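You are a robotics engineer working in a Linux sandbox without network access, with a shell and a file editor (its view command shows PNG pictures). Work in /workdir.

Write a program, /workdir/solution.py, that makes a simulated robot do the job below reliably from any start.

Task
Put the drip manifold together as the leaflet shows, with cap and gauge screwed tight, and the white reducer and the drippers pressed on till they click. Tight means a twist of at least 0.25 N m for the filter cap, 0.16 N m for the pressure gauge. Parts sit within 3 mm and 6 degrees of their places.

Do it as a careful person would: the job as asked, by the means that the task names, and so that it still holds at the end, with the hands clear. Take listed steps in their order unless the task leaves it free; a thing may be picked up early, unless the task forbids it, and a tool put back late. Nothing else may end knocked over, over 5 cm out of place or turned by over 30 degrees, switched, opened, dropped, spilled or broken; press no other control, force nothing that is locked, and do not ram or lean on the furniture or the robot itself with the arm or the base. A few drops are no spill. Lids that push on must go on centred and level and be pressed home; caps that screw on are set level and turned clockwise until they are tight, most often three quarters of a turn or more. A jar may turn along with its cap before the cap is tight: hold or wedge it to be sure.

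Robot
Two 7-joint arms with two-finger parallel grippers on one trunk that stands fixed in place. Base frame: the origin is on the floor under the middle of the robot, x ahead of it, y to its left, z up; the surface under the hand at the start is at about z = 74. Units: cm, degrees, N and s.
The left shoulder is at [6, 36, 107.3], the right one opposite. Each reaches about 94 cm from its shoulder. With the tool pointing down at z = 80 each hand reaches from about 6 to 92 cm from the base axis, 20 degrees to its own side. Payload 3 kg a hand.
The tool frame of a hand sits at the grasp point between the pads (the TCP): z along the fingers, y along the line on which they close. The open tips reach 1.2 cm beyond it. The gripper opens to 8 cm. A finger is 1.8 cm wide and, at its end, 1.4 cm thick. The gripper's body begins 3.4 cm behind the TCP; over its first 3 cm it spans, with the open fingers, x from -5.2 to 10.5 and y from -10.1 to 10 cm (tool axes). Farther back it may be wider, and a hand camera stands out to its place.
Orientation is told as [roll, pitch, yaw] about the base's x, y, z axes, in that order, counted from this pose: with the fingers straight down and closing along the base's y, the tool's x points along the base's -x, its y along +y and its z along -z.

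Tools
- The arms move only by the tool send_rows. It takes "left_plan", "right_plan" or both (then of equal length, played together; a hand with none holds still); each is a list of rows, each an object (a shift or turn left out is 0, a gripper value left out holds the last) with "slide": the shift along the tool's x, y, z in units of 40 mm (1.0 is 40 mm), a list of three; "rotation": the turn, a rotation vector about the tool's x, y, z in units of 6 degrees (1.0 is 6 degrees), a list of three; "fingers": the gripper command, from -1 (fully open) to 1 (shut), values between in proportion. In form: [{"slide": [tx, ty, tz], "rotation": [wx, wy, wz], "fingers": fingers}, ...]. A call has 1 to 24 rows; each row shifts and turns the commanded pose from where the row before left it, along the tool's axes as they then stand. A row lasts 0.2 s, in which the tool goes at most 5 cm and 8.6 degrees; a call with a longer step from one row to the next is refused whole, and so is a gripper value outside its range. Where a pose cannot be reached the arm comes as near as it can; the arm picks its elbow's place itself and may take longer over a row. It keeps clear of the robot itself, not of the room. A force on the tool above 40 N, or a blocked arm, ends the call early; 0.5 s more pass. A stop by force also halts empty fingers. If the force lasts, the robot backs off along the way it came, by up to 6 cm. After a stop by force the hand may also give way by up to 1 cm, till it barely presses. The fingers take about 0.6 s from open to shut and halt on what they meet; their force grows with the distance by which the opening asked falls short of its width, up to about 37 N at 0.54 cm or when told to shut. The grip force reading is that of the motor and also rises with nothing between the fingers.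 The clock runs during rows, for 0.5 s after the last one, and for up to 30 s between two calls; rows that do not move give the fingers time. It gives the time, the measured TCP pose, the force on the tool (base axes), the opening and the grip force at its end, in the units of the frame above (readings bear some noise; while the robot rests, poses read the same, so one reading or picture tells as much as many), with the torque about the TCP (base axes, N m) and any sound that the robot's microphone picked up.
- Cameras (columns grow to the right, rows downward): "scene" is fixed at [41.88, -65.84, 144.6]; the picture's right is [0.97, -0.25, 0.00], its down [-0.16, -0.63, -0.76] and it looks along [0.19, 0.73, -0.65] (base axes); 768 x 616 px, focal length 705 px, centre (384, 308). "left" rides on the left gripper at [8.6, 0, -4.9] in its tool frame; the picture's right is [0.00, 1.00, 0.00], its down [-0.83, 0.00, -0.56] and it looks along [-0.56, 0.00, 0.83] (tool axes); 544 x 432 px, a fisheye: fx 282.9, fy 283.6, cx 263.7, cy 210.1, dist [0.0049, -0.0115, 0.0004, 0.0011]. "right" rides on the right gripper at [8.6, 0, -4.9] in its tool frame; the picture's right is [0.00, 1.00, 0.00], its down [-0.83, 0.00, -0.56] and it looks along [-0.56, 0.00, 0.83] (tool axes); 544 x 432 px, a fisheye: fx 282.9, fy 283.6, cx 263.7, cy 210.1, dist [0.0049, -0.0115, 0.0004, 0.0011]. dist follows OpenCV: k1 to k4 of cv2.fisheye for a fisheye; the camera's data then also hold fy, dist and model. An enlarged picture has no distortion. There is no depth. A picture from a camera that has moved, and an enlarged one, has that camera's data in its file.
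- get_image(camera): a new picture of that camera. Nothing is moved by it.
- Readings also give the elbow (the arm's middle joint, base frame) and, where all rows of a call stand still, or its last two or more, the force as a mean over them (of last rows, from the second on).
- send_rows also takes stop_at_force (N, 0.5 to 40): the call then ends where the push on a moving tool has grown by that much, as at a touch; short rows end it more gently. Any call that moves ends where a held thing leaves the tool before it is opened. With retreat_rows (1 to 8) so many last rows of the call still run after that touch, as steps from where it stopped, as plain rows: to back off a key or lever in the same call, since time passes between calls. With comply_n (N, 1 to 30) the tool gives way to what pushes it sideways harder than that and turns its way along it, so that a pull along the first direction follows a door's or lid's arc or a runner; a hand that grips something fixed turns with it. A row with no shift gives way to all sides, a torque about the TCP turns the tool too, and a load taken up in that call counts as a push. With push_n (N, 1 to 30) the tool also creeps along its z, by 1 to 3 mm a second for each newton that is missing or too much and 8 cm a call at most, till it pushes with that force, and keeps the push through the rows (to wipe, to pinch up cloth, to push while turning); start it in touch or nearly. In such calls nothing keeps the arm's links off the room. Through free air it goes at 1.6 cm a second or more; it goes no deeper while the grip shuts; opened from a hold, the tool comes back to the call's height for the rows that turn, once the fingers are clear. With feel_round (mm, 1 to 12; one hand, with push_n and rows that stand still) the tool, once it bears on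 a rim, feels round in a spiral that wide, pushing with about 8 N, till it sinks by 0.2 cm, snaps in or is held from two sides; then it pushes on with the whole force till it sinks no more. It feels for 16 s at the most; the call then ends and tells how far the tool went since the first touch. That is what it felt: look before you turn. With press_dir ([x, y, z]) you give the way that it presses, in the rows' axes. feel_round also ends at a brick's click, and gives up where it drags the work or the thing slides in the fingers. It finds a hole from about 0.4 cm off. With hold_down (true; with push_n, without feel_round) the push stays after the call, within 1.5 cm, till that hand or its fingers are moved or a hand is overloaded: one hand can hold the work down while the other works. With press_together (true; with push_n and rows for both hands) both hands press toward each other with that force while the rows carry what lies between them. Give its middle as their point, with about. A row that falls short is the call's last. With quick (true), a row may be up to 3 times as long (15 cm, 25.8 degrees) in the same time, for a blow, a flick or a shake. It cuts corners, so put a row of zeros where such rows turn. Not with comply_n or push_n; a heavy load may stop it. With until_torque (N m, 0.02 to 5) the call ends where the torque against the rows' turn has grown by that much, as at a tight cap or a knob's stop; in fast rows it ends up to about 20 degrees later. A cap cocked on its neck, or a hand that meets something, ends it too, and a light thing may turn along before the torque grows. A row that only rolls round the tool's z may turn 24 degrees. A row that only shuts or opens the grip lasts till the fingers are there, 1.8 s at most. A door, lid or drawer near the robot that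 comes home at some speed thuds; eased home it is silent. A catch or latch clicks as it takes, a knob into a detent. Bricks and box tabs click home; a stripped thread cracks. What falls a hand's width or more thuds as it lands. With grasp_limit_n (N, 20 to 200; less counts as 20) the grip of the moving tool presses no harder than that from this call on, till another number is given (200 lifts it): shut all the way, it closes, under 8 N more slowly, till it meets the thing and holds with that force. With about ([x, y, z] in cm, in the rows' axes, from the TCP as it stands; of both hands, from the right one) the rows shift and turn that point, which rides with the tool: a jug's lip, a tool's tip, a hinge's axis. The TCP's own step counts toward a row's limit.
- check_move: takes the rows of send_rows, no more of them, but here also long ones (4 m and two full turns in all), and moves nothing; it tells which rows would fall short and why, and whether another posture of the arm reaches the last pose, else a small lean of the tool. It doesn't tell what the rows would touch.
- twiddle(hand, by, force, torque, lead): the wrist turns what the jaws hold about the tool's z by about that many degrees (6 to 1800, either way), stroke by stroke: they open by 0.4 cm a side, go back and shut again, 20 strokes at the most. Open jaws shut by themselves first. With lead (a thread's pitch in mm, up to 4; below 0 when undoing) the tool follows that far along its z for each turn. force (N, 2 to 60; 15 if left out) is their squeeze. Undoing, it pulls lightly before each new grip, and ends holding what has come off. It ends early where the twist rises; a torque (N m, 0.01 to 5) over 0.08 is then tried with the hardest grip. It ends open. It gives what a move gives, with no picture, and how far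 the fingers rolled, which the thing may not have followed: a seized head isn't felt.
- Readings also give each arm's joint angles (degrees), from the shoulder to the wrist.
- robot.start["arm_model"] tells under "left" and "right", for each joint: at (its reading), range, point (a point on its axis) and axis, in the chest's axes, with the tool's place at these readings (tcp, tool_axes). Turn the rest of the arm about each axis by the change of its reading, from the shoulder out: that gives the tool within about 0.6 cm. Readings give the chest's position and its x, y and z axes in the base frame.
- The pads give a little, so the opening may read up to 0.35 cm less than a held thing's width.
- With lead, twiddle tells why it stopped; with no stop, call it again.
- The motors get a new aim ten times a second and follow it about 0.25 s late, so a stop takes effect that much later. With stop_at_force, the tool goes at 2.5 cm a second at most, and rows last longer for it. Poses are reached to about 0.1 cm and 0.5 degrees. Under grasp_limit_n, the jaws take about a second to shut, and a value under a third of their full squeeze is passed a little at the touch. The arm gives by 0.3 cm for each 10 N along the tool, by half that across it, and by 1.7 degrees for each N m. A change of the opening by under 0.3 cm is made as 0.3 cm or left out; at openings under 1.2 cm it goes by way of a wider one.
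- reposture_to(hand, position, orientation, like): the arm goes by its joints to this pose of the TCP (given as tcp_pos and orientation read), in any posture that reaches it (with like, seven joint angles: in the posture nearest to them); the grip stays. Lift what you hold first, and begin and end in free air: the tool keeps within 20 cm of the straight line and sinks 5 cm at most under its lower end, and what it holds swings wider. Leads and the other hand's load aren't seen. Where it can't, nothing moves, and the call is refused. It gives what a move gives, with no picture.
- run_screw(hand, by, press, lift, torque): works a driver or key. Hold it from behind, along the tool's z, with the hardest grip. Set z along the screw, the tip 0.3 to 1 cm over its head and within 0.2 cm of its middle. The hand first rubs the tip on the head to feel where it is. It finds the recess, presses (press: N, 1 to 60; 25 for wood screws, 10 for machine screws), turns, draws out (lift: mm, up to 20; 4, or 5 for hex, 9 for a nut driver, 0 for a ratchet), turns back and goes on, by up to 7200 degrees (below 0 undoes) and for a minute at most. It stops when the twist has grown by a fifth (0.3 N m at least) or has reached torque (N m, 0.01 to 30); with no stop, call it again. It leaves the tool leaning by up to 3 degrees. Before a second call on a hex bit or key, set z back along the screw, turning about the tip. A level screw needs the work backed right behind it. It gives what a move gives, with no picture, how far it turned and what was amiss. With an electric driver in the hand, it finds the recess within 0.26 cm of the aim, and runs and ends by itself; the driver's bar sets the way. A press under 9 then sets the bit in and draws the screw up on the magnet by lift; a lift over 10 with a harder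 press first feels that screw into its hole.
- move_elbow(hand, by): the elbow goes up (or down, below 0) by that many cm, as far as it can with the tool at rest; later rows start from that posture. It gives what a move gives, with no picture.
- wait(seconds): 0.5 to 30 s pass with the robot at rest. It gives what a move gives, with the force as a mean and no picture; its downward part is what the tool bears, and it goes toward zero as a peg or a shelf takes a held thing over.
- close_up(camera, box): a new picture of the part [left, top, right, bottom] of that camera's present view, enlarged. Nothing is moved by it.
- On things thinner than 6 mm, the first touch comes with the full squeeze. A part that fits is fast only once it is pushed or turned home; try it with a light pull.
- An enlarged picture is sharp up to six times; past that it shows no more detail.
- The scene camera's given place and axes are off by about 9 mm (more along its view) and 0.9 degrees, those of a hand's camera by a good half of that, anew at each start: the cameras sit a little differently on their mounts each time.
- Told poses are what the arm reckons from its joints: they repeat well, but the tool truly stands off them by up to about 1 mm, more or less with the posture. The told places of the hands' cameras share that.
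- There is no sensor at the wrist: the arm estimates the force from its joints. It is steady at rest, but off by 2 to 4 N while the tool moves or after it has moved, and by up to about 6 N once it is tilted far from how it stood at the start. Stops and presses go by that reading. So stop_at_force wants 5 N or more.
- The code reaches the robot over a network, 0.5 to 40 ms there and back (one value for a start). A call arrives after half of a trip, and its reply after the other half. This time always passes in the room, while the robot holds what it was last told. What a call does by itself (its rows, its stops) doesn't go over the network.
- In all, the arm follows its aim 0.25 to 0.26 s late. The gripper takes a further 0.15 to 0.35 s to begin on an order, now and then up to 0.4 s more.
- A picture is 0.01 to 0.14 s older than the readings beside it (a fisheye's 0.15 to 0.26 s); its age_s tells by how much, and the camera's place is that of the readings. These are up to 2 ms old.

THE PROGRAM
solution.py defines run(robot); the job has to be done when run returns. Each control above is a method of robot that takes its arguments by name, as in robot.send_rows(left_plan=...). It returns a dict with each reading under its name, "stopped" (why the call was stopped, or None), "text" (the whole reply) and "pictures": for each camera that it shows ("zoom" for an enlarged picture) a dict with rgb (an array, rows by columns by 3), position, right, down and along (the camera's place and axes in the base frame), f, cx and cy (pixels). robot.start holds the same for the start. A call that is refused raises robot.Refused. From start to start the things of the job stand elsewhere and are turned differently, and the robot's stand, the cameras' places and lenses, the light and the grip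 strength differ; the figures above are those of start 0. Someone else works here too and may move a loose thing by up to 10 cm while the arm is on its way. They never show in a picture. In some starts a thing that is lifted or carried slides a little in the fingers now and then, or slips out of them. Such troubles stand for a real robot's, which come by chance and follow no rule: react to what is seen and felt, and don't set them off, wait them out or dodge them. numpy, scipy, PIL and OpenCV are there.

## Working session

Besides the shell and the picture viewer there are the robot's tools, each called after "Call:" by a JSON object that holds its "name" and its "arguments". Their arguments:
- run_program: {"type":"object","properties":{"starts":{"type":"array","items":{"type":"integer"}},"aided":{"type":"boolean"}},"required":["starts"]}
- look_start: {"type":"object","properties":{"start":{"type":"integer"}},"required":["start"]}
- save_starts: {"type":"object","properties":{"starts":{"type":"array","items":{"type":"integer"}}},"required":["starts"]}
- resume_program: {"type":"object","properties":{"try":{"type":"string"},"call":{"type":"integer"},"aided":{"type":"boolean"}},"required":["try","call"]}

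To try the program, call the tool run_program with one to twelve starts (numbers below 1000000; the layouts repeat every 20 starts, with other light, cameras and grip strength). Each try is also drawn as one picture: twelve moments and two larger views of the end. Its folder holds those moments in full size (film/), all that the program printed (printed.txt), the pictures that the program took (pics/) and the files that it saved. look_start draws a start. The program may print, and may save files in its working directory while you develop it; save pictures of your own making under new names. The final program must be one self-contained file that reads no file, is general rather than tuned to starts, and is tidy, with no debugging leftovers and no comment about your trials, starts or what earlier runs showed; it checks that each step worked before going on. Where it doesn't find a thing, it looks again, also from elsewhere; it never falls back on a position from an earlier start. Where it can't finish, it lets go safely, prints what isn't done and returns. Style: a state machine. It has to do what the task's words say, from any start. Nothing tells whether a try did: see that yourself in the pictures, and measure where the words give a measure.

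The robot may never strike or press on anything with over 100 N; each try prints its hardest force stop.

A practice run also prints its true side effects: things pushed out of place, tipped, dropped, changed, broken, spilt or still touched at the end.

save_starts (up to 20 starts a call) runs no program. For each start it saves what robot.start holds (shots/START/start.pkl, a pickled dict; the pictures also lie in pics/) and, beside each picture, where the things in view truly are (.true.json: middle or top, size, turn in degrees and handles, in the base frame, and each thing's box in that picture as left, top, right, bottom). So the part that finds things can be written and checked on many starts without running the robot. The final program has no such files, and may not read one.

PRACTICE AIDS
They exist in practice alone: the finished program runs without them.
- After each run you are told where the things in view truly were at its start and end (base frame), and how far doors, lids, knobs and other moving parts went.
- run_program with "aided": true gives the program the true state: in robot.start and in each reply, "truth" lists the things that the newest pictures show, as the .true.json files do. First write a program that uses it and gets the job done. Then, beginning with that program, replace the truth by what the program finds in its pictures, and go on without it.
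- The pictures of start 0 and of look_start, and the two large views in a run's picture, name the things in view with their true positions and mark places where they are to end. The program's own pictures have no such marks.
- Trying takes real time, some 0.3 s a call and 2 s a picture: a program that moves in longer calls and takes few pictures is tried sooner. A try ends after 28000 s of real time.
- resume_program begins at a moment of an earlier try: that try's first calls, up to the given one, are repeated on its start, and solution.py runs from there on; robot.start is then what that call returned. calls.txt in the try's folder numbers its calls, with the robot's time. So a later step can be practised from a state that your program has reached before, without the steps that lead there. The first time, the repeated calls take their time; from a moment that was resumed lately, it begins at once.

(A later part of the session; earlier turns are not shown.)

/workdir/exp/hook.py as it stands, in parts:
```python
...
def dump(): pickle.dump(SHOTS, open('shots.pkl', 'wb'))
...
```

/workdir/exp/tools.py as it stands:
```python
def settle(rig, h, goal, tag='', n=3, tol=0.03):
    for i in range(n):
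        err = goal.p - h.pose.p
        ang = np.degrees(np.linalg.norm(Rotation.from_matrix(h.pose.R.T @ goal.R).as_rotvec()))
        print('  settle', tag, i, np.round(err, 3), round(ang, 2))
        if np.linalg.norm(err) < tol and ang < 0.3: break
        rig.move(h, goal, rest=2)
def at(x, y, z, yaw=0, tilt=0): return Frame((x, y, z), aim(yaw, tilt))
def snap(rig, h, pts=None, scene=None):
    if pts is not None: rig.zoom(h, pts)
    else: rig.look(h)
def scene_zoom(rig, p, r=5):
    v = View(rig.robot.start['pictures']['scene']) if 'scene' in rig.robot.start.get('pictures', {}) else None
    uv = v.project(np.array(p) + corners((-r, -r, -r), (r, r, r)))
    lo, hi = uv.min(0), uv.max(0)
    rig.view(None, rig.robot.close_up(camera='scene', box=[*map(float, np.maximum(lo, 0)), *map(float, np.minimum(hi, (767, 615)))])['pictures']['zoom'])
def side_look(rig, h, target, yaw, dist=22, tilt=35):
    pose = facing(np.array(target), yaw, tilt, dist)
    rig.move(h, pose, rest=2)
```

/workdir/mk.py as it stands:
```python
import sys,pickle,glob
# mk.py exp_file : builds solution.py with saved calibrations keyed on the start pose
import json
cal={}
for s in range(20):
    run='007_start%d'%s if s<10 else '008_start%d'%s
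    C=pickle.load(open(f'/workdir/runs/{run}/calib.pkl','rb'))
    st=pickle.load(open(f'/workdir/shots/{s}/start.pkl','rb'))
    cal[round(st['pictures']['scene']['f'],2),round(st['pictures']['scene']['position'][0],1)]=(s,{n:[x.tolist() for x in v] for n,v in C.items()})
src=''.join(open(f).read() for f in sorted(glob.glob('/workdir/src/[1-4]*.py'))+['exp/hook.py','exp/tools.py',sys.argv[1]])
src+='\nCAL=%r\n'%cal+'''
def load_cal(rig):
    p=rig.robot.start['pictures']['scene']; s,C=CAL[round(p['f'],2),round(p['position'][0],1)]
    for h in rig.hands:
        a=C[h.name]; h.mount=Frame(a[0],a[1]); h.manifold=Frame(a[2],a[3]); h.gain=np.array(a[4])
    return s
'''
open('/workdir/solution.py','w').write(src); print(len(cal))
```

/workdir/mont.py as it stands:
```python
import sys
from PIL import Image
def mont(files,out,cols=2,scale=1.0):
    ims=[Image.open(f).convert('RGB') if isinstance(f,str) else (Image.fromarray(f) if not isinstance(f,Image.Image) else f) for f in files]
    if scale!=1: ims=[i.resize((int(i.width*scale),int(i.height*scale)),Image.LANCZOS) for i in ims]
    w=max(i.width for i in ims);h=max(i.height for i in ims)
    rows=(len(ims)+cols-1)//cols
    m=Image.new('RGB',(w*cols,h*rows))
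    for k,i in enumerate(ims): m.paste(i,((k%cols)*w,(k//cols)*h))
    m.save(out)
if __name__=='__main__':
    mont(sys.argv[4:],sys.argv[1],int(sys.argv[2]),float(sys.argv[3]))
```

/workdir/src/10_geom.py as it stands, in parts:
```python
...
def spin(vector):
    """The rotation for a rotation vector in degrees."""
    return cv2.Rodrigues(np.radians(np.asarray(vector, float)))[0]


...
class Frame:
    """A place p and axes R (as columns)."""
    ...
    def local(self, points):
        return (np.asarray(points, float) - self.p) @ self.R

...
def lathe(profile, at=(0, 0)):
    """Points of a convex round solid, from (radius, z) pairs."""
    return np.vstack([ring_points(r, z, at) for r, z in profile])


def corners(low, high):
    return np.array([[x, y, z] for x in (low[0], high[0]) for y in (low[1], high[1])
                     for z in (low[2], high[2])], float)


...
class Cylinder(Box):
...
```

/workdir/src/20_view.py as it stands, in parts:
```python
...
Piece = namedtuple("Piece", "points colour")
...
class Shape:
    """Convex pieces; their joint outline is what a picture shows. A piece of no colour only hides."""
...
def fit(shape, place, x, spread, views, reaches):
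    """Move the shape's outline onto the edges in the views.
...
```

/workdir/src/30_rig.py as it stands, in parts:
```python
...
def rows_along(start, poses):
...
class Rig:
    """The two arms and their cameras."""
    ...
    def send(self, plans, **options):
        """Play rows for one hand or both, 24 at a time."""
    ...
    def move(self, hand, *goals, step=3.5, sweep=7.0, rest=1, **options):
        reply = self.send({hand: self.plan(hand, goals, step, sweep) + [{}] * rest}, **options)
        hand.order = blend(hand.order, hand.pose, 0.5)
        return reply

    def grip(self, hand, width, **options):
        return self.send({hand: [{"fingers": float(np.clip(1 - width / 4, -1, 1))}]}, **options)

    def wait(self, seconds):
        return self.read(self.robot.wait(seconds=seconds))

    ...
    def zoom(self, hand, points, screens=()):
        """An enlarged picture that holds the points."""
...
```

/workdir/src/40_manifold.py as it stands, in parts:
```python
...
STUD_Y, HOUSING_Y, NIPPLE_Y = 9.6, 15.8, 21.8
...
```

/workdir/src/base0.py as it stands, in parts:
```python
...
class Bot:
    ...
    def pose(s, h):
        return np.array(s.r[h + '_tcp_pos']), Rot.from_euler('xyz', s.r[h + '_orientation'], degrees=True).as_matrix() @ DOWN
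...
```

Call:
{"name": "run_program", "arguments": {"starts": [17,10,16], "aided": true}}

```text
start 17: the program ran to its end; ended at 52 s after 35 calls; force stops 0; side effects: none; picture: runs/019_start17/film.png
truly, at the start (base frame, cm): mesh filter middle [58.4, 14.2, 77.0], turned 146.0 degrees; rubber seal middle [58.0, 37.2, 76.2], turned -90.0 degrees; filter cap middle [80.7, 41.1, 75.9], turned -25.0 degrees; pressure gauge middle [62.7, 45.7, 75.6], turned -165.0 degrees; pressure reducer middle [71.2, 30.9, 75.5], turned 84.0 degrees; dripper middle [53.5, 11.1, 75.0], turned 155.0 degrees; dripper middle [59.3, -20.8, 75.0], turned 78.0 degrees; dripper middle [45.3, -18.9, 75.0], turned -95.0 degrees; dripper middle [56.5, -14.7, 75.0], turned 79.0 degrees; dripper middle [58.0, -2.8, 75.0], turned -26.0 degrees; dripper middle [41.6, 7.8, 75.0], turned 173.0 degrees
truly, at the end (base frame, cm): mesh filter middle [69.0, 16.9, 81.0], turned 146.0 degrees; rubber seal middle [58.0, 37.2, 76.2], turned -92.0 degrees; filter cap middle [80.7, 41.1, 75.9], turned -25.0 degrees; pressure gauge middle [62.7, 45.7, 75.6], turned -165.0 degrees; pressure reducer middle [71.2, 30.9, 75.5], turned 84.0 degrees; dripper middle [53.5, 11.1, 75.0], turned 155.0 degrees; dripper middle [59.3, -20.8, 75.0], turned 78.0 degrees; dripper middle [45.3, -18.9, 75.0], turned -95.0 degrees; dripper middle [56.5, -14.7, 75.0], turned 79.0 degrees; dripper middle [58.0, -2.8, 75.0], turned -26.0 degrees; dripper middle [41.6, 7.8, 75.0], turned 173.0 degrees; leaflet middle [92.9, 9.5, 87.3], turned -103.0 degrees
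lift t 31.2 [57.97, 37.21, 77.69] [0.0, 0.0, -0.3] F [-1.5, -1.4, 0.2] M [0.13, 0.06, -0.11] w 0.0 0.2 
inhand 0.0 [0.   0.   1.05 0.   0.  ] 0.0
top [ 0.03  0.03 11.3 ] 0.0 0.0 ring [ 0.    0.06 10.25 -0.26 -0.06  0.  ] 0.0
3.2 [ 0.03  0.03 11.3 ] 3.2 0.1 ring [ 0.08  0.26 10.29 -0.38  2.29  0.63] 0.03
lowered [-0.01  0.05  9.7 ] 3.2 0.0 ring [-0.04  0.08 10.31  2.38 -6.85  0.66] 0.06
4.1 [-0.01  0.05  9.7 ] 4.1 0.1 ring [-0.15 -0.23  8.08 -5.77  5.88  0.82] 0.17
neck [-0.04  0.04  8.54] 4.1 0.1 ring [0.22 0.22 8.44 1.9  4.7  0.8 ] 0.1
open [-0.04  0.04  8.54] 5.3 0.0 ring [-0.17  0.09  6.31 -0.37  3.2   0.97] 0.3
up [ 0.06  0.07 14.03] 5.3 0.0 ring [-0.03 -0.34  7.42 -4.46 -0.36  0.98] 0.07

start 10: the program ran to its end; ended at 52 s after 35 calls; force stops 0; side effects: none; picture: runs/019_start10/film.png
truly, at the start (base frame, cm): mesh filter middle [58.3, 2.4, 77.0], turned 87.0 degrees; rubber seal middle [58.0, 37.2, 76.2], turned -90.0 degrees; filter cap middle [45.6, 33.7, 75.9], turned -139.0 degrees; pressure gauge middle [57.7, 21.1, 75.6], turned -39.0 degrees; pressure reducer middle [74.2, 40.6, 75.5], turned -111.0 degrees; dripper middle [49.8, 11.6, 75.0], turned 142.0 degrees; dripper middle [55.2, 10.5, 75.0], turned -5.0 degrees; dripper middle [76.2, 0.0, 75.0], turned 90.0 degrees; dripper middle [67.6, -27.3, 75.0], turned -117.0 degrees; dripper middle [73.4, -10.4, 75.0], turned 139.0 degrees; dripper middle [56.0, -29.4, 75.0], turned -155.0 degrees; leaflet middle [89.7, 13.2, 87.3], turned -87.0 degrees
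truly, at the end (base frame, cm): mesh filter middle [69.0, 17.1, 81.0], turned 88.0 degrees; rubber seal middle [69.0, 17.2, 84.0], turned -92.0 degrees; filter cap middle [45.6, 33.7, 75.9], turned -139.0 degrees; pressure gauge middle [57.7, 21.1, 75.6], turned -39.0 degrees; pressure reducer middle [74.2, 40.6, 75.5], turned -111.0 degrees; dripper middle [49.8, 11.6, 75.0], turned 142.0 degrees; dripper middle [55.2, 10.5, 75.0], turned -5.0 degrees; dripper middle [76.2, 0.0, 75.0], turned 90.0 degrees; dripper middle [67.6, -27.3, 75.0], turned -117.0 degrees; dripper middle [73.4, -10.4, 75.0], turned 139.0 degrees; dripper middle [56.0, -29.4, 75.0], turned -155.0 degrees; leaflet middle [89.7, 13.2, 87.3], turned -87.0 degrees
lift t 31.2 [58.0, 37.22, 77.74] [0.0, -0.1, -0.1] F [0.1, 0.3, -2.9] M [-0.2, -0.05, -0.12] w 2.31 16.9 
inhand 2.31 [0.03 0.   1.19 0.21 0.53] 1.0
top [ 0.02 -0.05 11.42] 2.31 16.7 ring [ 0.01 -0.05 10.23 -1.98  0.3   0.48] 0.98
3.2 [ 0.01 -0.05 11.43] 3.2 0.0 ring [-0.15 -0.   10.27 36.43  3.05  0.66] 0.37
lowered [-0.   -0.06  9.8 ] 3.25 1.4 ring [ 0.15 -0.09 10.25 11.25  4.24  0.6 ] 0.1
4.1 [-0.    0.03  9.71] 4.06 0.0 ring [-0.02  0.24  9.05 15.09  3.6   0.81] 0.13
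neck [ 0.01 -0.01  8.42] 4.06 0.0 ring [ 0.06  0.18  8.33 -5.93 12.56  0.81] 0.21
open [ 0.01 -0.01  8.41] 5.25 0.1 ring [-0.2   0.02  6.3  -0.34  3.19  0.97] 0.27
up [ 0.03  0.06 14.  ] 5.25 0.0 ring [  0.34   0.46   7.75 -12.6   -5.64   0.97] 0.19

start 16: the program ran to its end; ended at 53 s after 35 calls; force stops 0; side effects: none; picture: runs/019_start16/film.png
truly, at the start (base frame, cm): mesh filter middle [48.6, 28.5, 77.0], turned 99.0 degrees; rubber seal middle [58.0, 37.1, 76.2], turned -90.0 degrees; filter cap middle [73.1, 31.0, 75.9], turned 69.0 degrees; pressure gauge middle [58.8, 13.8, 75.6], turned 98.0 degrees; pressure reducer middle [43.1, 42.3, 75.5], turned 25.0 degrees; dripper middle [54.6, -5.1, 75.0], turned -122.0 degrees; dripper middle [45.9, 8.0, 75.0], turned -56.0 degrees; dripper middle [51.6, -14.9, 75.0], turned -49.0 degrees; dripper middle [75.5, -0.5, 75.0], turned 82.0 degrees; dripper middle [60.2, 4.0, 75.0], turned 174.0 degrees; dripper middle [68.8, -27.5, 75.0], turned -44.0 degrees
truly, at the end (base frame, cm): mesh filter middle [69.0, 17.0, 81.0], turned 99.0 degrees; rubber seal middle [69.0, 17.0, 80.6], turned -82.0 degrees; filter cap middle [73.1, 31.0, 75.9], turned 69.0 degrees; pressure gauge middle [58.8, 13.8, 75.6], turned 98.0 degrees; pressure reducer middle [43.1, 42.3, 75.5], turned 25.0 degrees; dripper middle [54.6, -5.1, 75.0], turned -122.0 degrees; dripper middle [45.9, 8.0, 75.0], turned -56.0 degrees; dripper middle [51.6, -14.9, 75.0], turned -49.0 degrees; dripper middle [75.5, -0.5, 75.0], turned 82.0 degrees; dripper middle [60.2, 4.0, 75.0], turned 174.0 degrees; dripper middle [68.8, -27.5, 75.0], turned -44.0 degrees; leaflet middle [92.5, 9.8, 87.3], turned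 -94.0 degrees
lift t 31.8 [58.02, 37.14, 77.72] [0.0, 0.0, -0.2] F [0.1, -0.8, 0.4] M [-0.01, -0.06, 0.01] w 2.25 19.2 
inhand 2.25 [0.15 0.01 1.08 2.77 1.25] 1.0
top [ 0.16 -0.03 11.42] 2.25 18.9 ring [ 0.07 -0.01 10.29 -2.47  1.03  0.47] 1.0
3.2 [ 0.15 -0.03 11.41] 3.25 0.2 ring [-0.05  0.11 10.12  0.03 -3.22  0.63] 0.06
lowered [ 0.16 -0.06  9.9 ] 3.25 0.7 ring [ 0.13 -0.1  10.11  1.27 -2.59  0.58] 0.11
4.1 [ 0.15 -0.06  9.93] 4.15 0.6 ring [ -0.5    0.03   8.13 -17.26   5.8    0.92] 0.97
neck [0.15 0.06 8.4 ] 4.15 0.0 ring [-0.06  0.14  8.1   1.86 -0.58  0.82] 0.15
open [0.15 0.06 8.4 ] 5.35 0.0 ring [-0.05 -0.01  6.6  -0.42  0.98  1.  ] 0.91
up [ 0.15 -0.01 13.99] 5.35 0.0 ring [-0.61 -0.02  7.51 -0.28  7.63  0.92] 0.96
```

```bash
cd /workdir && python3 - <<'E'
import glob,cv2
from mont import mont
fs=sorted(glob.glob('runs/019_start10/pics/*zoom.png'))+sorted(glob.glob('runs/019_start16/pics/*zoom.png'))
ims=[]
for f in fs:
    im=cv2.imread(f); h,w=im.shape[:2]; im=im[:,(w-h)//2:(w+h)//2]
    ims.append(cv2.resize(im,(250,250),interpolation=cv2.INTER_AREA))
import numpy as np
ims=ims[:11]+[ims[0]*0]+ims[11:]+[ims[0]*0]
cv2.imwrite('v/a.png',np.vstack([np.hstack(ims[i:i+6]) for i in range(0,24,6)]))
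E
```

```text
(no output)
```

View /workdir/v/a.png

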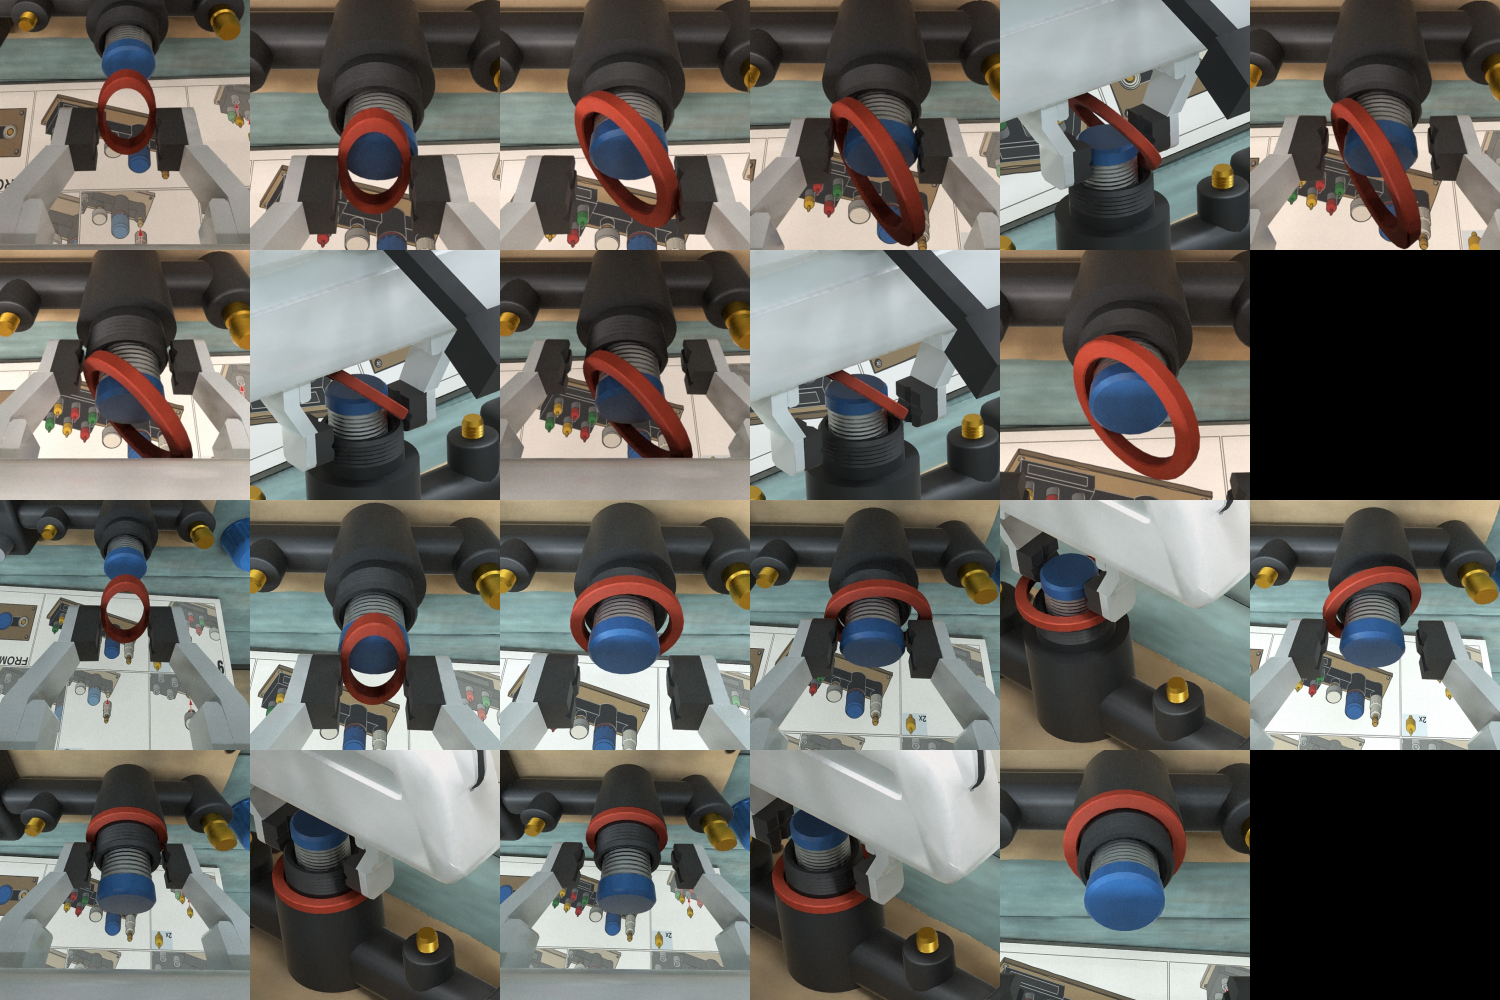

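```bash
cd /workdir
cat > exp/e5.py <<'E'
def run(robot):
    rig = Rig(robot); L, R = rig.hands
    try: go(rig, L, R)
    finally: dump()
RING = Shape([Piece(lathe([(2.475, -.22), (2.475, .22)]), 'red')])
def brief(tag, r): print(tag, 't', r['time'], r['left_tcp_pos'], 'w', r['left_grip_width'], r['left_gripper_force'], (r['stopped'] or '')[28:70], r.get('heard', ''))
def ringfit(rig, L, c, zs, sz, tag, screens=()):
    v = rig.zoom(L, c + corners((-3.5, -3.5, -2), (3.5, 3.5, 2)), screens)
    pl = lambda x, v: v.camera.local(RING.points @ spin((x[3], x[4], 0)).T + x[:3] + c)
    fs = [fit(RING, pl, (0, 0, k, 0, 0), (.5, .5, sz, sz * 30, sz * 30), [v], (.8, .6, .4, .3, .2, .1, .05)) for k in zs]
    f = max(fs, key=lambda f: f.support)
    print(tag, 'ring', f.x, round(f.support, 2)); return c + f.x[:3]
def go(rig, L, R):
    load_cal(rig)
    T = {t['name']: t['centre'] for t in rig.robot.start['truth']}
    F, S = T['mesh filter'][:2], T['rubber seal'][:2]
    H = L.manifold((0, HOUSING_Y, 0)); H[2] = 74
    rig.move(R, R.park)
    sz = lambda: scene_zoom(rig, H + (0, 0, 8), 3.5)
    rig.move(L, at(*F, 90)); rig.grip(L, 5)
    rig.move(L, at(*F, 80.0), rest=2)
    r = rig.grip(L, 0, grasp_limit_n=20)
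    rig.move(L, at(*F, 92), at(H[0], H[1], 89.5), rest=2); rig.move(L, at(H[0], H[1], 89))
    r = rig.move(L, at(H[0], H[1], 84.1), step=0.5, rest=2, stop_at_force=6)
    rig.grip(L, 6.0)
    rig.move(L, at(H[0], H[1], 92), at(*S, 90), at(*S, 79)); rig.move(L, at(*S, 76.1), rest=2)
    brief('grip', rig.grip(L, 4.86))
    P = (S[0] - 6.2, S[1])
    way = [at(*S, 77.2), at(*S, 78.2), at(S[0] - 2.5, S[1], 78.2), at(S[0] - 5, S[1], 78), at(*P, 77.3), at(*P, 76), at(*P, 75.35)]
    for k in range(4):
        r = rig.send({L: rows_along(L.order, way)}); brief('hop', r)
        if not r['stopped']: break
        near = int(np.argmin([np.linalg.norm(w.p - L.pose.p) for w in way])); way = way[min(near + (L.pose.p[2] > 77.9), len(way) - 1):]
    rig.grip(L, 6.0); rig.move(L, at(*P, 82), rest=2); rig.grip(L, 1.3)
    c = ringfit(rig, L, np.array([*P, 74.22]), [0], 0.01, 'table')
    rig.move(L, at(c[0], c[1] + 2.1, 76.5)); rig.move(L, at(c[0], c[1] + 2.1, 75.24), step=0.4, rest=2)
    brief('wall', rig.grip(L, 0, grasp_limit_n=20))
    brief('lift', rig.move(L, at(c[0], c[1] + 2.1, 88), at(H[0], H[1] + 2.1, 88), step=2.5, rest=2))
    c = ringfit(rig, L, L.pose((0, -2.1, 1)), [0], 0.1, 'in hand')
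    d = L.pose.p - c
    goal = at(*(H + (0, 0, 10.35) + d)); goal.p[2] = max(goal.p[2], 85.3)
    rig.move(L, goal, step=0.7, rest=2); print(L.pose.p - goal.p)
    ringfit(rig, L, H + (0, 0, 10.35), [0], 0.1, 'above'); sz()
    rig.grip(L, 1.6); rig.wait(0.5); sz()
    rig.move(L, at(H[0], H[1], 89)); rig.grip(L, 6)
    ringfit(rig, L, H, [6.65, 7.5, 8.3], 0.3, 'end', [Cylinder(Frame(H), 1.2, 8, 10)])
E
python3 mk.py exp/e5.py
```

```text
20
```

Call:
{"name": "run_program", "arguments": {"starts": [17,10,16], "aided": true}}

```text
start 17: the program ran to its end; ended at 54 s after 33 calls; force stops 0; side effects: none; picture: runs/020_start17/film.png
truly, at the start (base frame, cm): mesh filter middle [58.4, 14.2, 77.0], turned 146.0 degrees; rubber seal middle [58.0, 37.2, 76.2], turned -90.0 degrees; filter cap middle [80.7, 41.1, 75.9], turned -25.0 degrees; pressure gauge middle [62.7, 45.7, 75.6], turned -165.0 degrees; pressure reducer middle [71.2, 30.9, 75.5], turned 84.0 degrees; dripper middle [53.5, 11.1, 75.0], turned 155.0 degrees; dripper middle [59.3, -20.8, 75.0], turned 78.0 degrees; dripper middle [45.3, -18.9, 75.0], turned -95.0 degrees; dripper middle [56.5, -14.7, 75.0], turned 79.0 degrees; dripper middle [58.0, -2.8, 75.0], turned -26.0 degrees; dripper middle [41.6, 7.8, 75.0], turned 173.0 degrees
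truly, at the end (base frame, cm): mesh filter middle [69.0, 17.0, 81.0], turned 156.0 degrees; rubber seal middle [69.0, 17.0, 80.6], turned -90.0 degrees; filter cap middle [80.7, 41.1, 75.9], turned -25.0 degrees; pressure gauge middle [62.7, 45.7, 75.6], turned -165.0 degrees; pressure reducer middle [71.2, 30.9, 75.5], turned 84.0 degrees; dripper middle [53.5, 11.1, 75.0], turned 155.0 degrees; dripper middle [59.3, -20.8, 75.0], turned 78.0 degrees; dripper middle [45.3, -18.9, 75.0], turned -95.0 degrees; dripper middle [56.5, -14.7, 75.0], turned 79.0 degrees; dripper middle [58.0, -2.8, 75.0], turned -26.0 degrees; dripper middle [41.6, 7.8, 75.0], turned 173.0 degrees; leaflet middle [92.9, 9.5, 87.3], turned -103.0 degrees
grip t 26.1 [58.02, 37.19, 76.15] w 4.88 38.1 : the held thing left the tool; the comman 
hop t 27.0 [57.95, 37.29, 76.51] w 4.87 0.0 : the held thing left the tool; the comman 
hop t 28.9 [51.74, 37.2, 75.35] w 4.88 0.8  
table ring [ 0.06 -0.02  0.01 -0.04 -0.05] 0.98
wall t 40.2 [51.86, 39.29, 75.25] w 0.64 18.8  
lift t 46.3 [68.97, 19.03, 88.09] w 0.64 18.9  
in hand ring [ 0.06 -0.04  0.04 -0.69  0.23] 1.0
[0.04 0.   0.07]
above ring [ 0.08 -0.01  0.05 -0.82 -0.02] 1.0
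end ring [-0.02 -0.01  6.67 -0.64  0.32] 1.0

start 10: the program ran to its end; ended at 54 s after 32 calls; force stops 0; side effects: none; picture: runs/020_start10/film.png
truly, at the start (base frame, cm): mesh filter middle [58.3, 2.4, 77.0], turned 87.0 degrees; rubber seal middle [58.0, 37.2, 76.2], turned -90.0 degrees; filter cap middle [45.6, 33.7, 75.9], turned -139.0 degrees; pressure gauge middle [57.7, 21.1, 75.6], turned -39.0 degrees; pressure reducer middle [74.2, 40.6, 75.5], turned -111.0 degrees; dripper middle [49.8, 11.6, 75.0], turned 142.0 degrees; dripper middle [55.2, 10.5, 75.0], turned -5.0 degrees; dripper middle [76.2, 0.0, 75.0], turned 90.0 degrees; dripper middle [67.6, -27.3, 75.0], turned -117.0 degrees; dripper middle [73.4, -10.4, 75.0], turned 139.0 degrees; dripper middle [56.0, -29.4, 75.0], turned -155.0 degrees; leaflet middle [89.7, 13.2, 87.3], turned -87.0 degrees
truly, at the end (base frame, cm): mesh filter middle [68.9, 17.1, 81.0], turned 87.0 degrees; rubber seal middle [54.5, 37.4, 75.5], turned -93.0 degrees; filter cap middle [45.6, 33.7, 75.9], turned -139.0 degrees; pressure gauge middle [57.7, 21.1, 75.6], turned -39.0 degrees; pressure reducer middle [74.2, 40.6, 75.5], turned -111.0 degrees; dripper middle [49.8, 11.6, 75.0], turned 142.0 degrees; dripper middle [55.2, 10.5, 75.0], turned -5.0 degrees; dripper middle [76.2, 0.0, 75.0], turned 90.0 degrees; dripper middle [67.6, -27.3, 75.0], turned -117.0 degrees; dripper middle [73.4, -10.4, 75.0], turned 139.0 degrees; dripper middle [56.0, -29.4, 75.0], turned -155.0 degrees; leaflet middle [89.7, 13.2, 87.3], turned -87.0 degrees
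grip t 28.2 [57.99, 37.23, 76.11] w 4.99 2.6  
hop t 30.1 [51.79, 37.19, 75.42] w 4.91 0.0  
table ring [-1.31  0.01 -0.    0.    0.01] 0.02
wall t 40.6 [50.56, 39.28, 75.26] w 0.0 12.4  
lift t 46.6 [69.01, 19.12, 88.08] w 0.0 12.7  
in hand ring [ 0.17  0.65 -0.03  2.67  2.5 ] 0.15
[ 0.01 -0.04  0.05]
above ring [ 0.18 -0.44  0.03 -0.77 -1.43] 0.04
end ring [ 0.1  -0.05  6.67  0.25  0.49] 0.0

start 16: the program ran to its end; ended at 54 s after 33 calls; force stops 0; side effects: none; picture: runs/020_start16/film.png
truly, at the start (base frame, cm): mesh filter middle [48.6, 28.5, 77.0], turned 99.0 degrees; rubber seal middle [58.0, 37.1, 76.2], turned -90.0 degrees; filter cap middle [73.1, 31.0, 75.9], turned 69.0 degrees; pressure gauge middle [58.8, 13.8, 75.6], turned 98.0 degrees; pressure reducer middle [43.1, 42.3, 75.5], turned 25.0 degrees; dripper middle [54.6, -5.1, 75.0], turned -122.0 degrees; dripper middle [45.9, 8.0, 75.0], turned -56.0 degrees; dripper middle [51.6, -14.9, 75.0], turned -49.0 degrees; dripper middle [75.5, -0.5, 75.0], turned 82.0 degrees; dripper middle [60.2, 4.0, 75.0], turned 174.0 degrees; dripper middle [68.8, -27.5, 75.0], turned -44.0 degrees
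truly, at the end (base frame, cm): mesh filter middle [48.6, 29.7, 77.0], turned 102.0 degrees; rubber seal middle [58.0, 37.2, 76.2], turned -90.0 degrees; filter cap middle [73.1, 31.0, 75.9], turned 69.0 degrees; pressure gauge middle [58.8, 13.8, 75.6], turned 98.0 degrees; pressure reducer middle [43.1, 42.3, 75.5], turned 25.0 degrees; dripper middle [54.6, -5.1, 75.0], turned -122.0 degrees; dripper middle [45.9, 8.0, 75.0], turned -56.0 degrees; dripper middle [51.6, -14.9, 75.0], turned -49.0 degrees; dripper middle [75.5, -0.5, 75.0], turned 82.0 degrees; dripper middle [60.2, 4.0, 75.0], turned 174.0 degrees; dripper middle [68.8, -27.5, 75.0], turned -44.0 degrees; leaflet middle [92.5, 9.8, 87.3], turned -94.0 degrees
grip t 28.1 [57.9, 37.12, 76.02] w 4.93 13.2  
hop t 28.9 [58.02, 37.13, 77.72] w 4.85 0.3 : the held thing left the tool; the comman 
hop t 30.6 [51.8, 37.08, 75.31] w 4.84 0.1  
table ring [ 0.  0.  0.  0. -0.] 0.0
wall t 41.4 [51.78, 39.23, 75.29] w 0.01 0.1  
lift t 47.4 [69.12, 19.05, 87.92] w 0.01 0.0  
in hand ring [ 0.51  0.47 -0.01  1.66  4.49] 0.31
[ 0.05  0.04 -0.05]
above ring [ 0.22 -0.22  0.05 -2.4  -1.89] 0.1
end ring [ 0.01 -0.14  6.64 -0.33  0.08] 0.0
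```

```bash
cd /workdir && ls -la . src exp && wc -l src/*.py exp/*.py
```

```text
.:
total 136
drwxr-xr-x  9 agent agent  4096 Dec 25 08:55 .
drwxr-xr-x 22 root  root   4096 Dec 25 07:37 ..
-rw-r--r--  1 agent agent  2285 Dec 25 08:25 dev.py
drwxr-xr-x  2 agent agent  4096 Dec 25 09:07 exp
-rw-r--r--  1 agent agent   939 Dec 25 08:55 mk.py
-rw-r--r--  1 agent agent   625 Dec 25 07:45 mont.py
drwxr-xr-x  2 agent agent  4096 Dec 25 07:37 pics
drwxr-xr-x 51 agent agent  4096 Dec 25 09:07 runs
drwxr-xr-x 22 agent agent  4096 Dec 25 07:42 shots
-rw-r--r--  1 agent agent 52286 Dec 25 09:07 solution.py
drwxr-xr-x  2 agent agent  4096 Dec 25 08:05 src
drwxr-xr-x  3 agent agent  4096 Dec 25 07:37 start0
-rw-r--r--  1 agent agent  1687 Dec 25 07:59 t1.py
-rw-r--r--  1 agent agent  2797 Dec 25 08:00 t2.py
-rw-r--r--  1 agent agent  1844 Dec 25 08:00 t3.py
-rw-r--r--  1 agent agent  1062 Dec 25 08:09 t4.py
-rw-r--r--  1 agent agent   364 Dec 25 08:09 t5.py
-rw-r--r--  1 agent agent   420 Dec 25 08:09 t5b.py
-rw-r--r--  1 agent agent   744 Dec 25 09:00 t6.py
drwxr-xr-x  2 agent agent  4096 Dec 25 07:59 v

exp:
total 36
drwxr-xr-x 2 agent agent 4096 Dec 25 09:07 .
drwxr-xr-x 9 agent agent 4096 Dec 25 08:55 ..
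-rw-r--r-- 1 agent agent 1037 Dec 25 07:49 e1.py
-rw-r--r-- 1 agent agent 1727 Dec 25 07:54 e2.py
-rw-r--r-- 1 agent agent 1734 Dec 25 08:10 e3.py
-rw-r--r-- 1 agent agent 2615 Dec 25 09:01 e4.py
-rw-r--r-- 1 agent agent 2795 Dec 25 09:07 e5.py
-rw-r--r-- 1 agent agent 1442 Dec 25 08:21 hook.py
-rw-r--r-- 1 agent agent 1066 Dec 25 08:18 tools.py

src:
total 44
drwxr-xr-x 2 agent agent 4096 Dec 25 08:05 .
drwxr-xr-x 9 agent agent 4096 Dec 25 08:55 ..
-rw-r--r-- 1 agent agent 3829 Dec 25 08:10 10_geom.py
-rw-r--r-- 1 agent agent 9017 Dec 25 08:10 20_view.py
-rw-r--r-- 1 agent agent 7915 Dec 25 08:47 30_rig.py
-rw-r--r-- 1 agent agent 4639 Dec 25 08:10 40_manifold.py
-rw-r--r-- 1 agent agent 3671 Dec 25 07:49 base0.py
  123 src/10_geom.py
  188 src/20_view.py
  181 src/30_rig.py
   89 src/40_manifold.py
   67 src/base0.py
   17 exp/e1.py
   28 exp/e2.py
   29 exp/e3.py
   44 exp/e4.py
   46 exp/e5.py
   25 exp/hook.py
   19 exp/tools.py
  856 total
```

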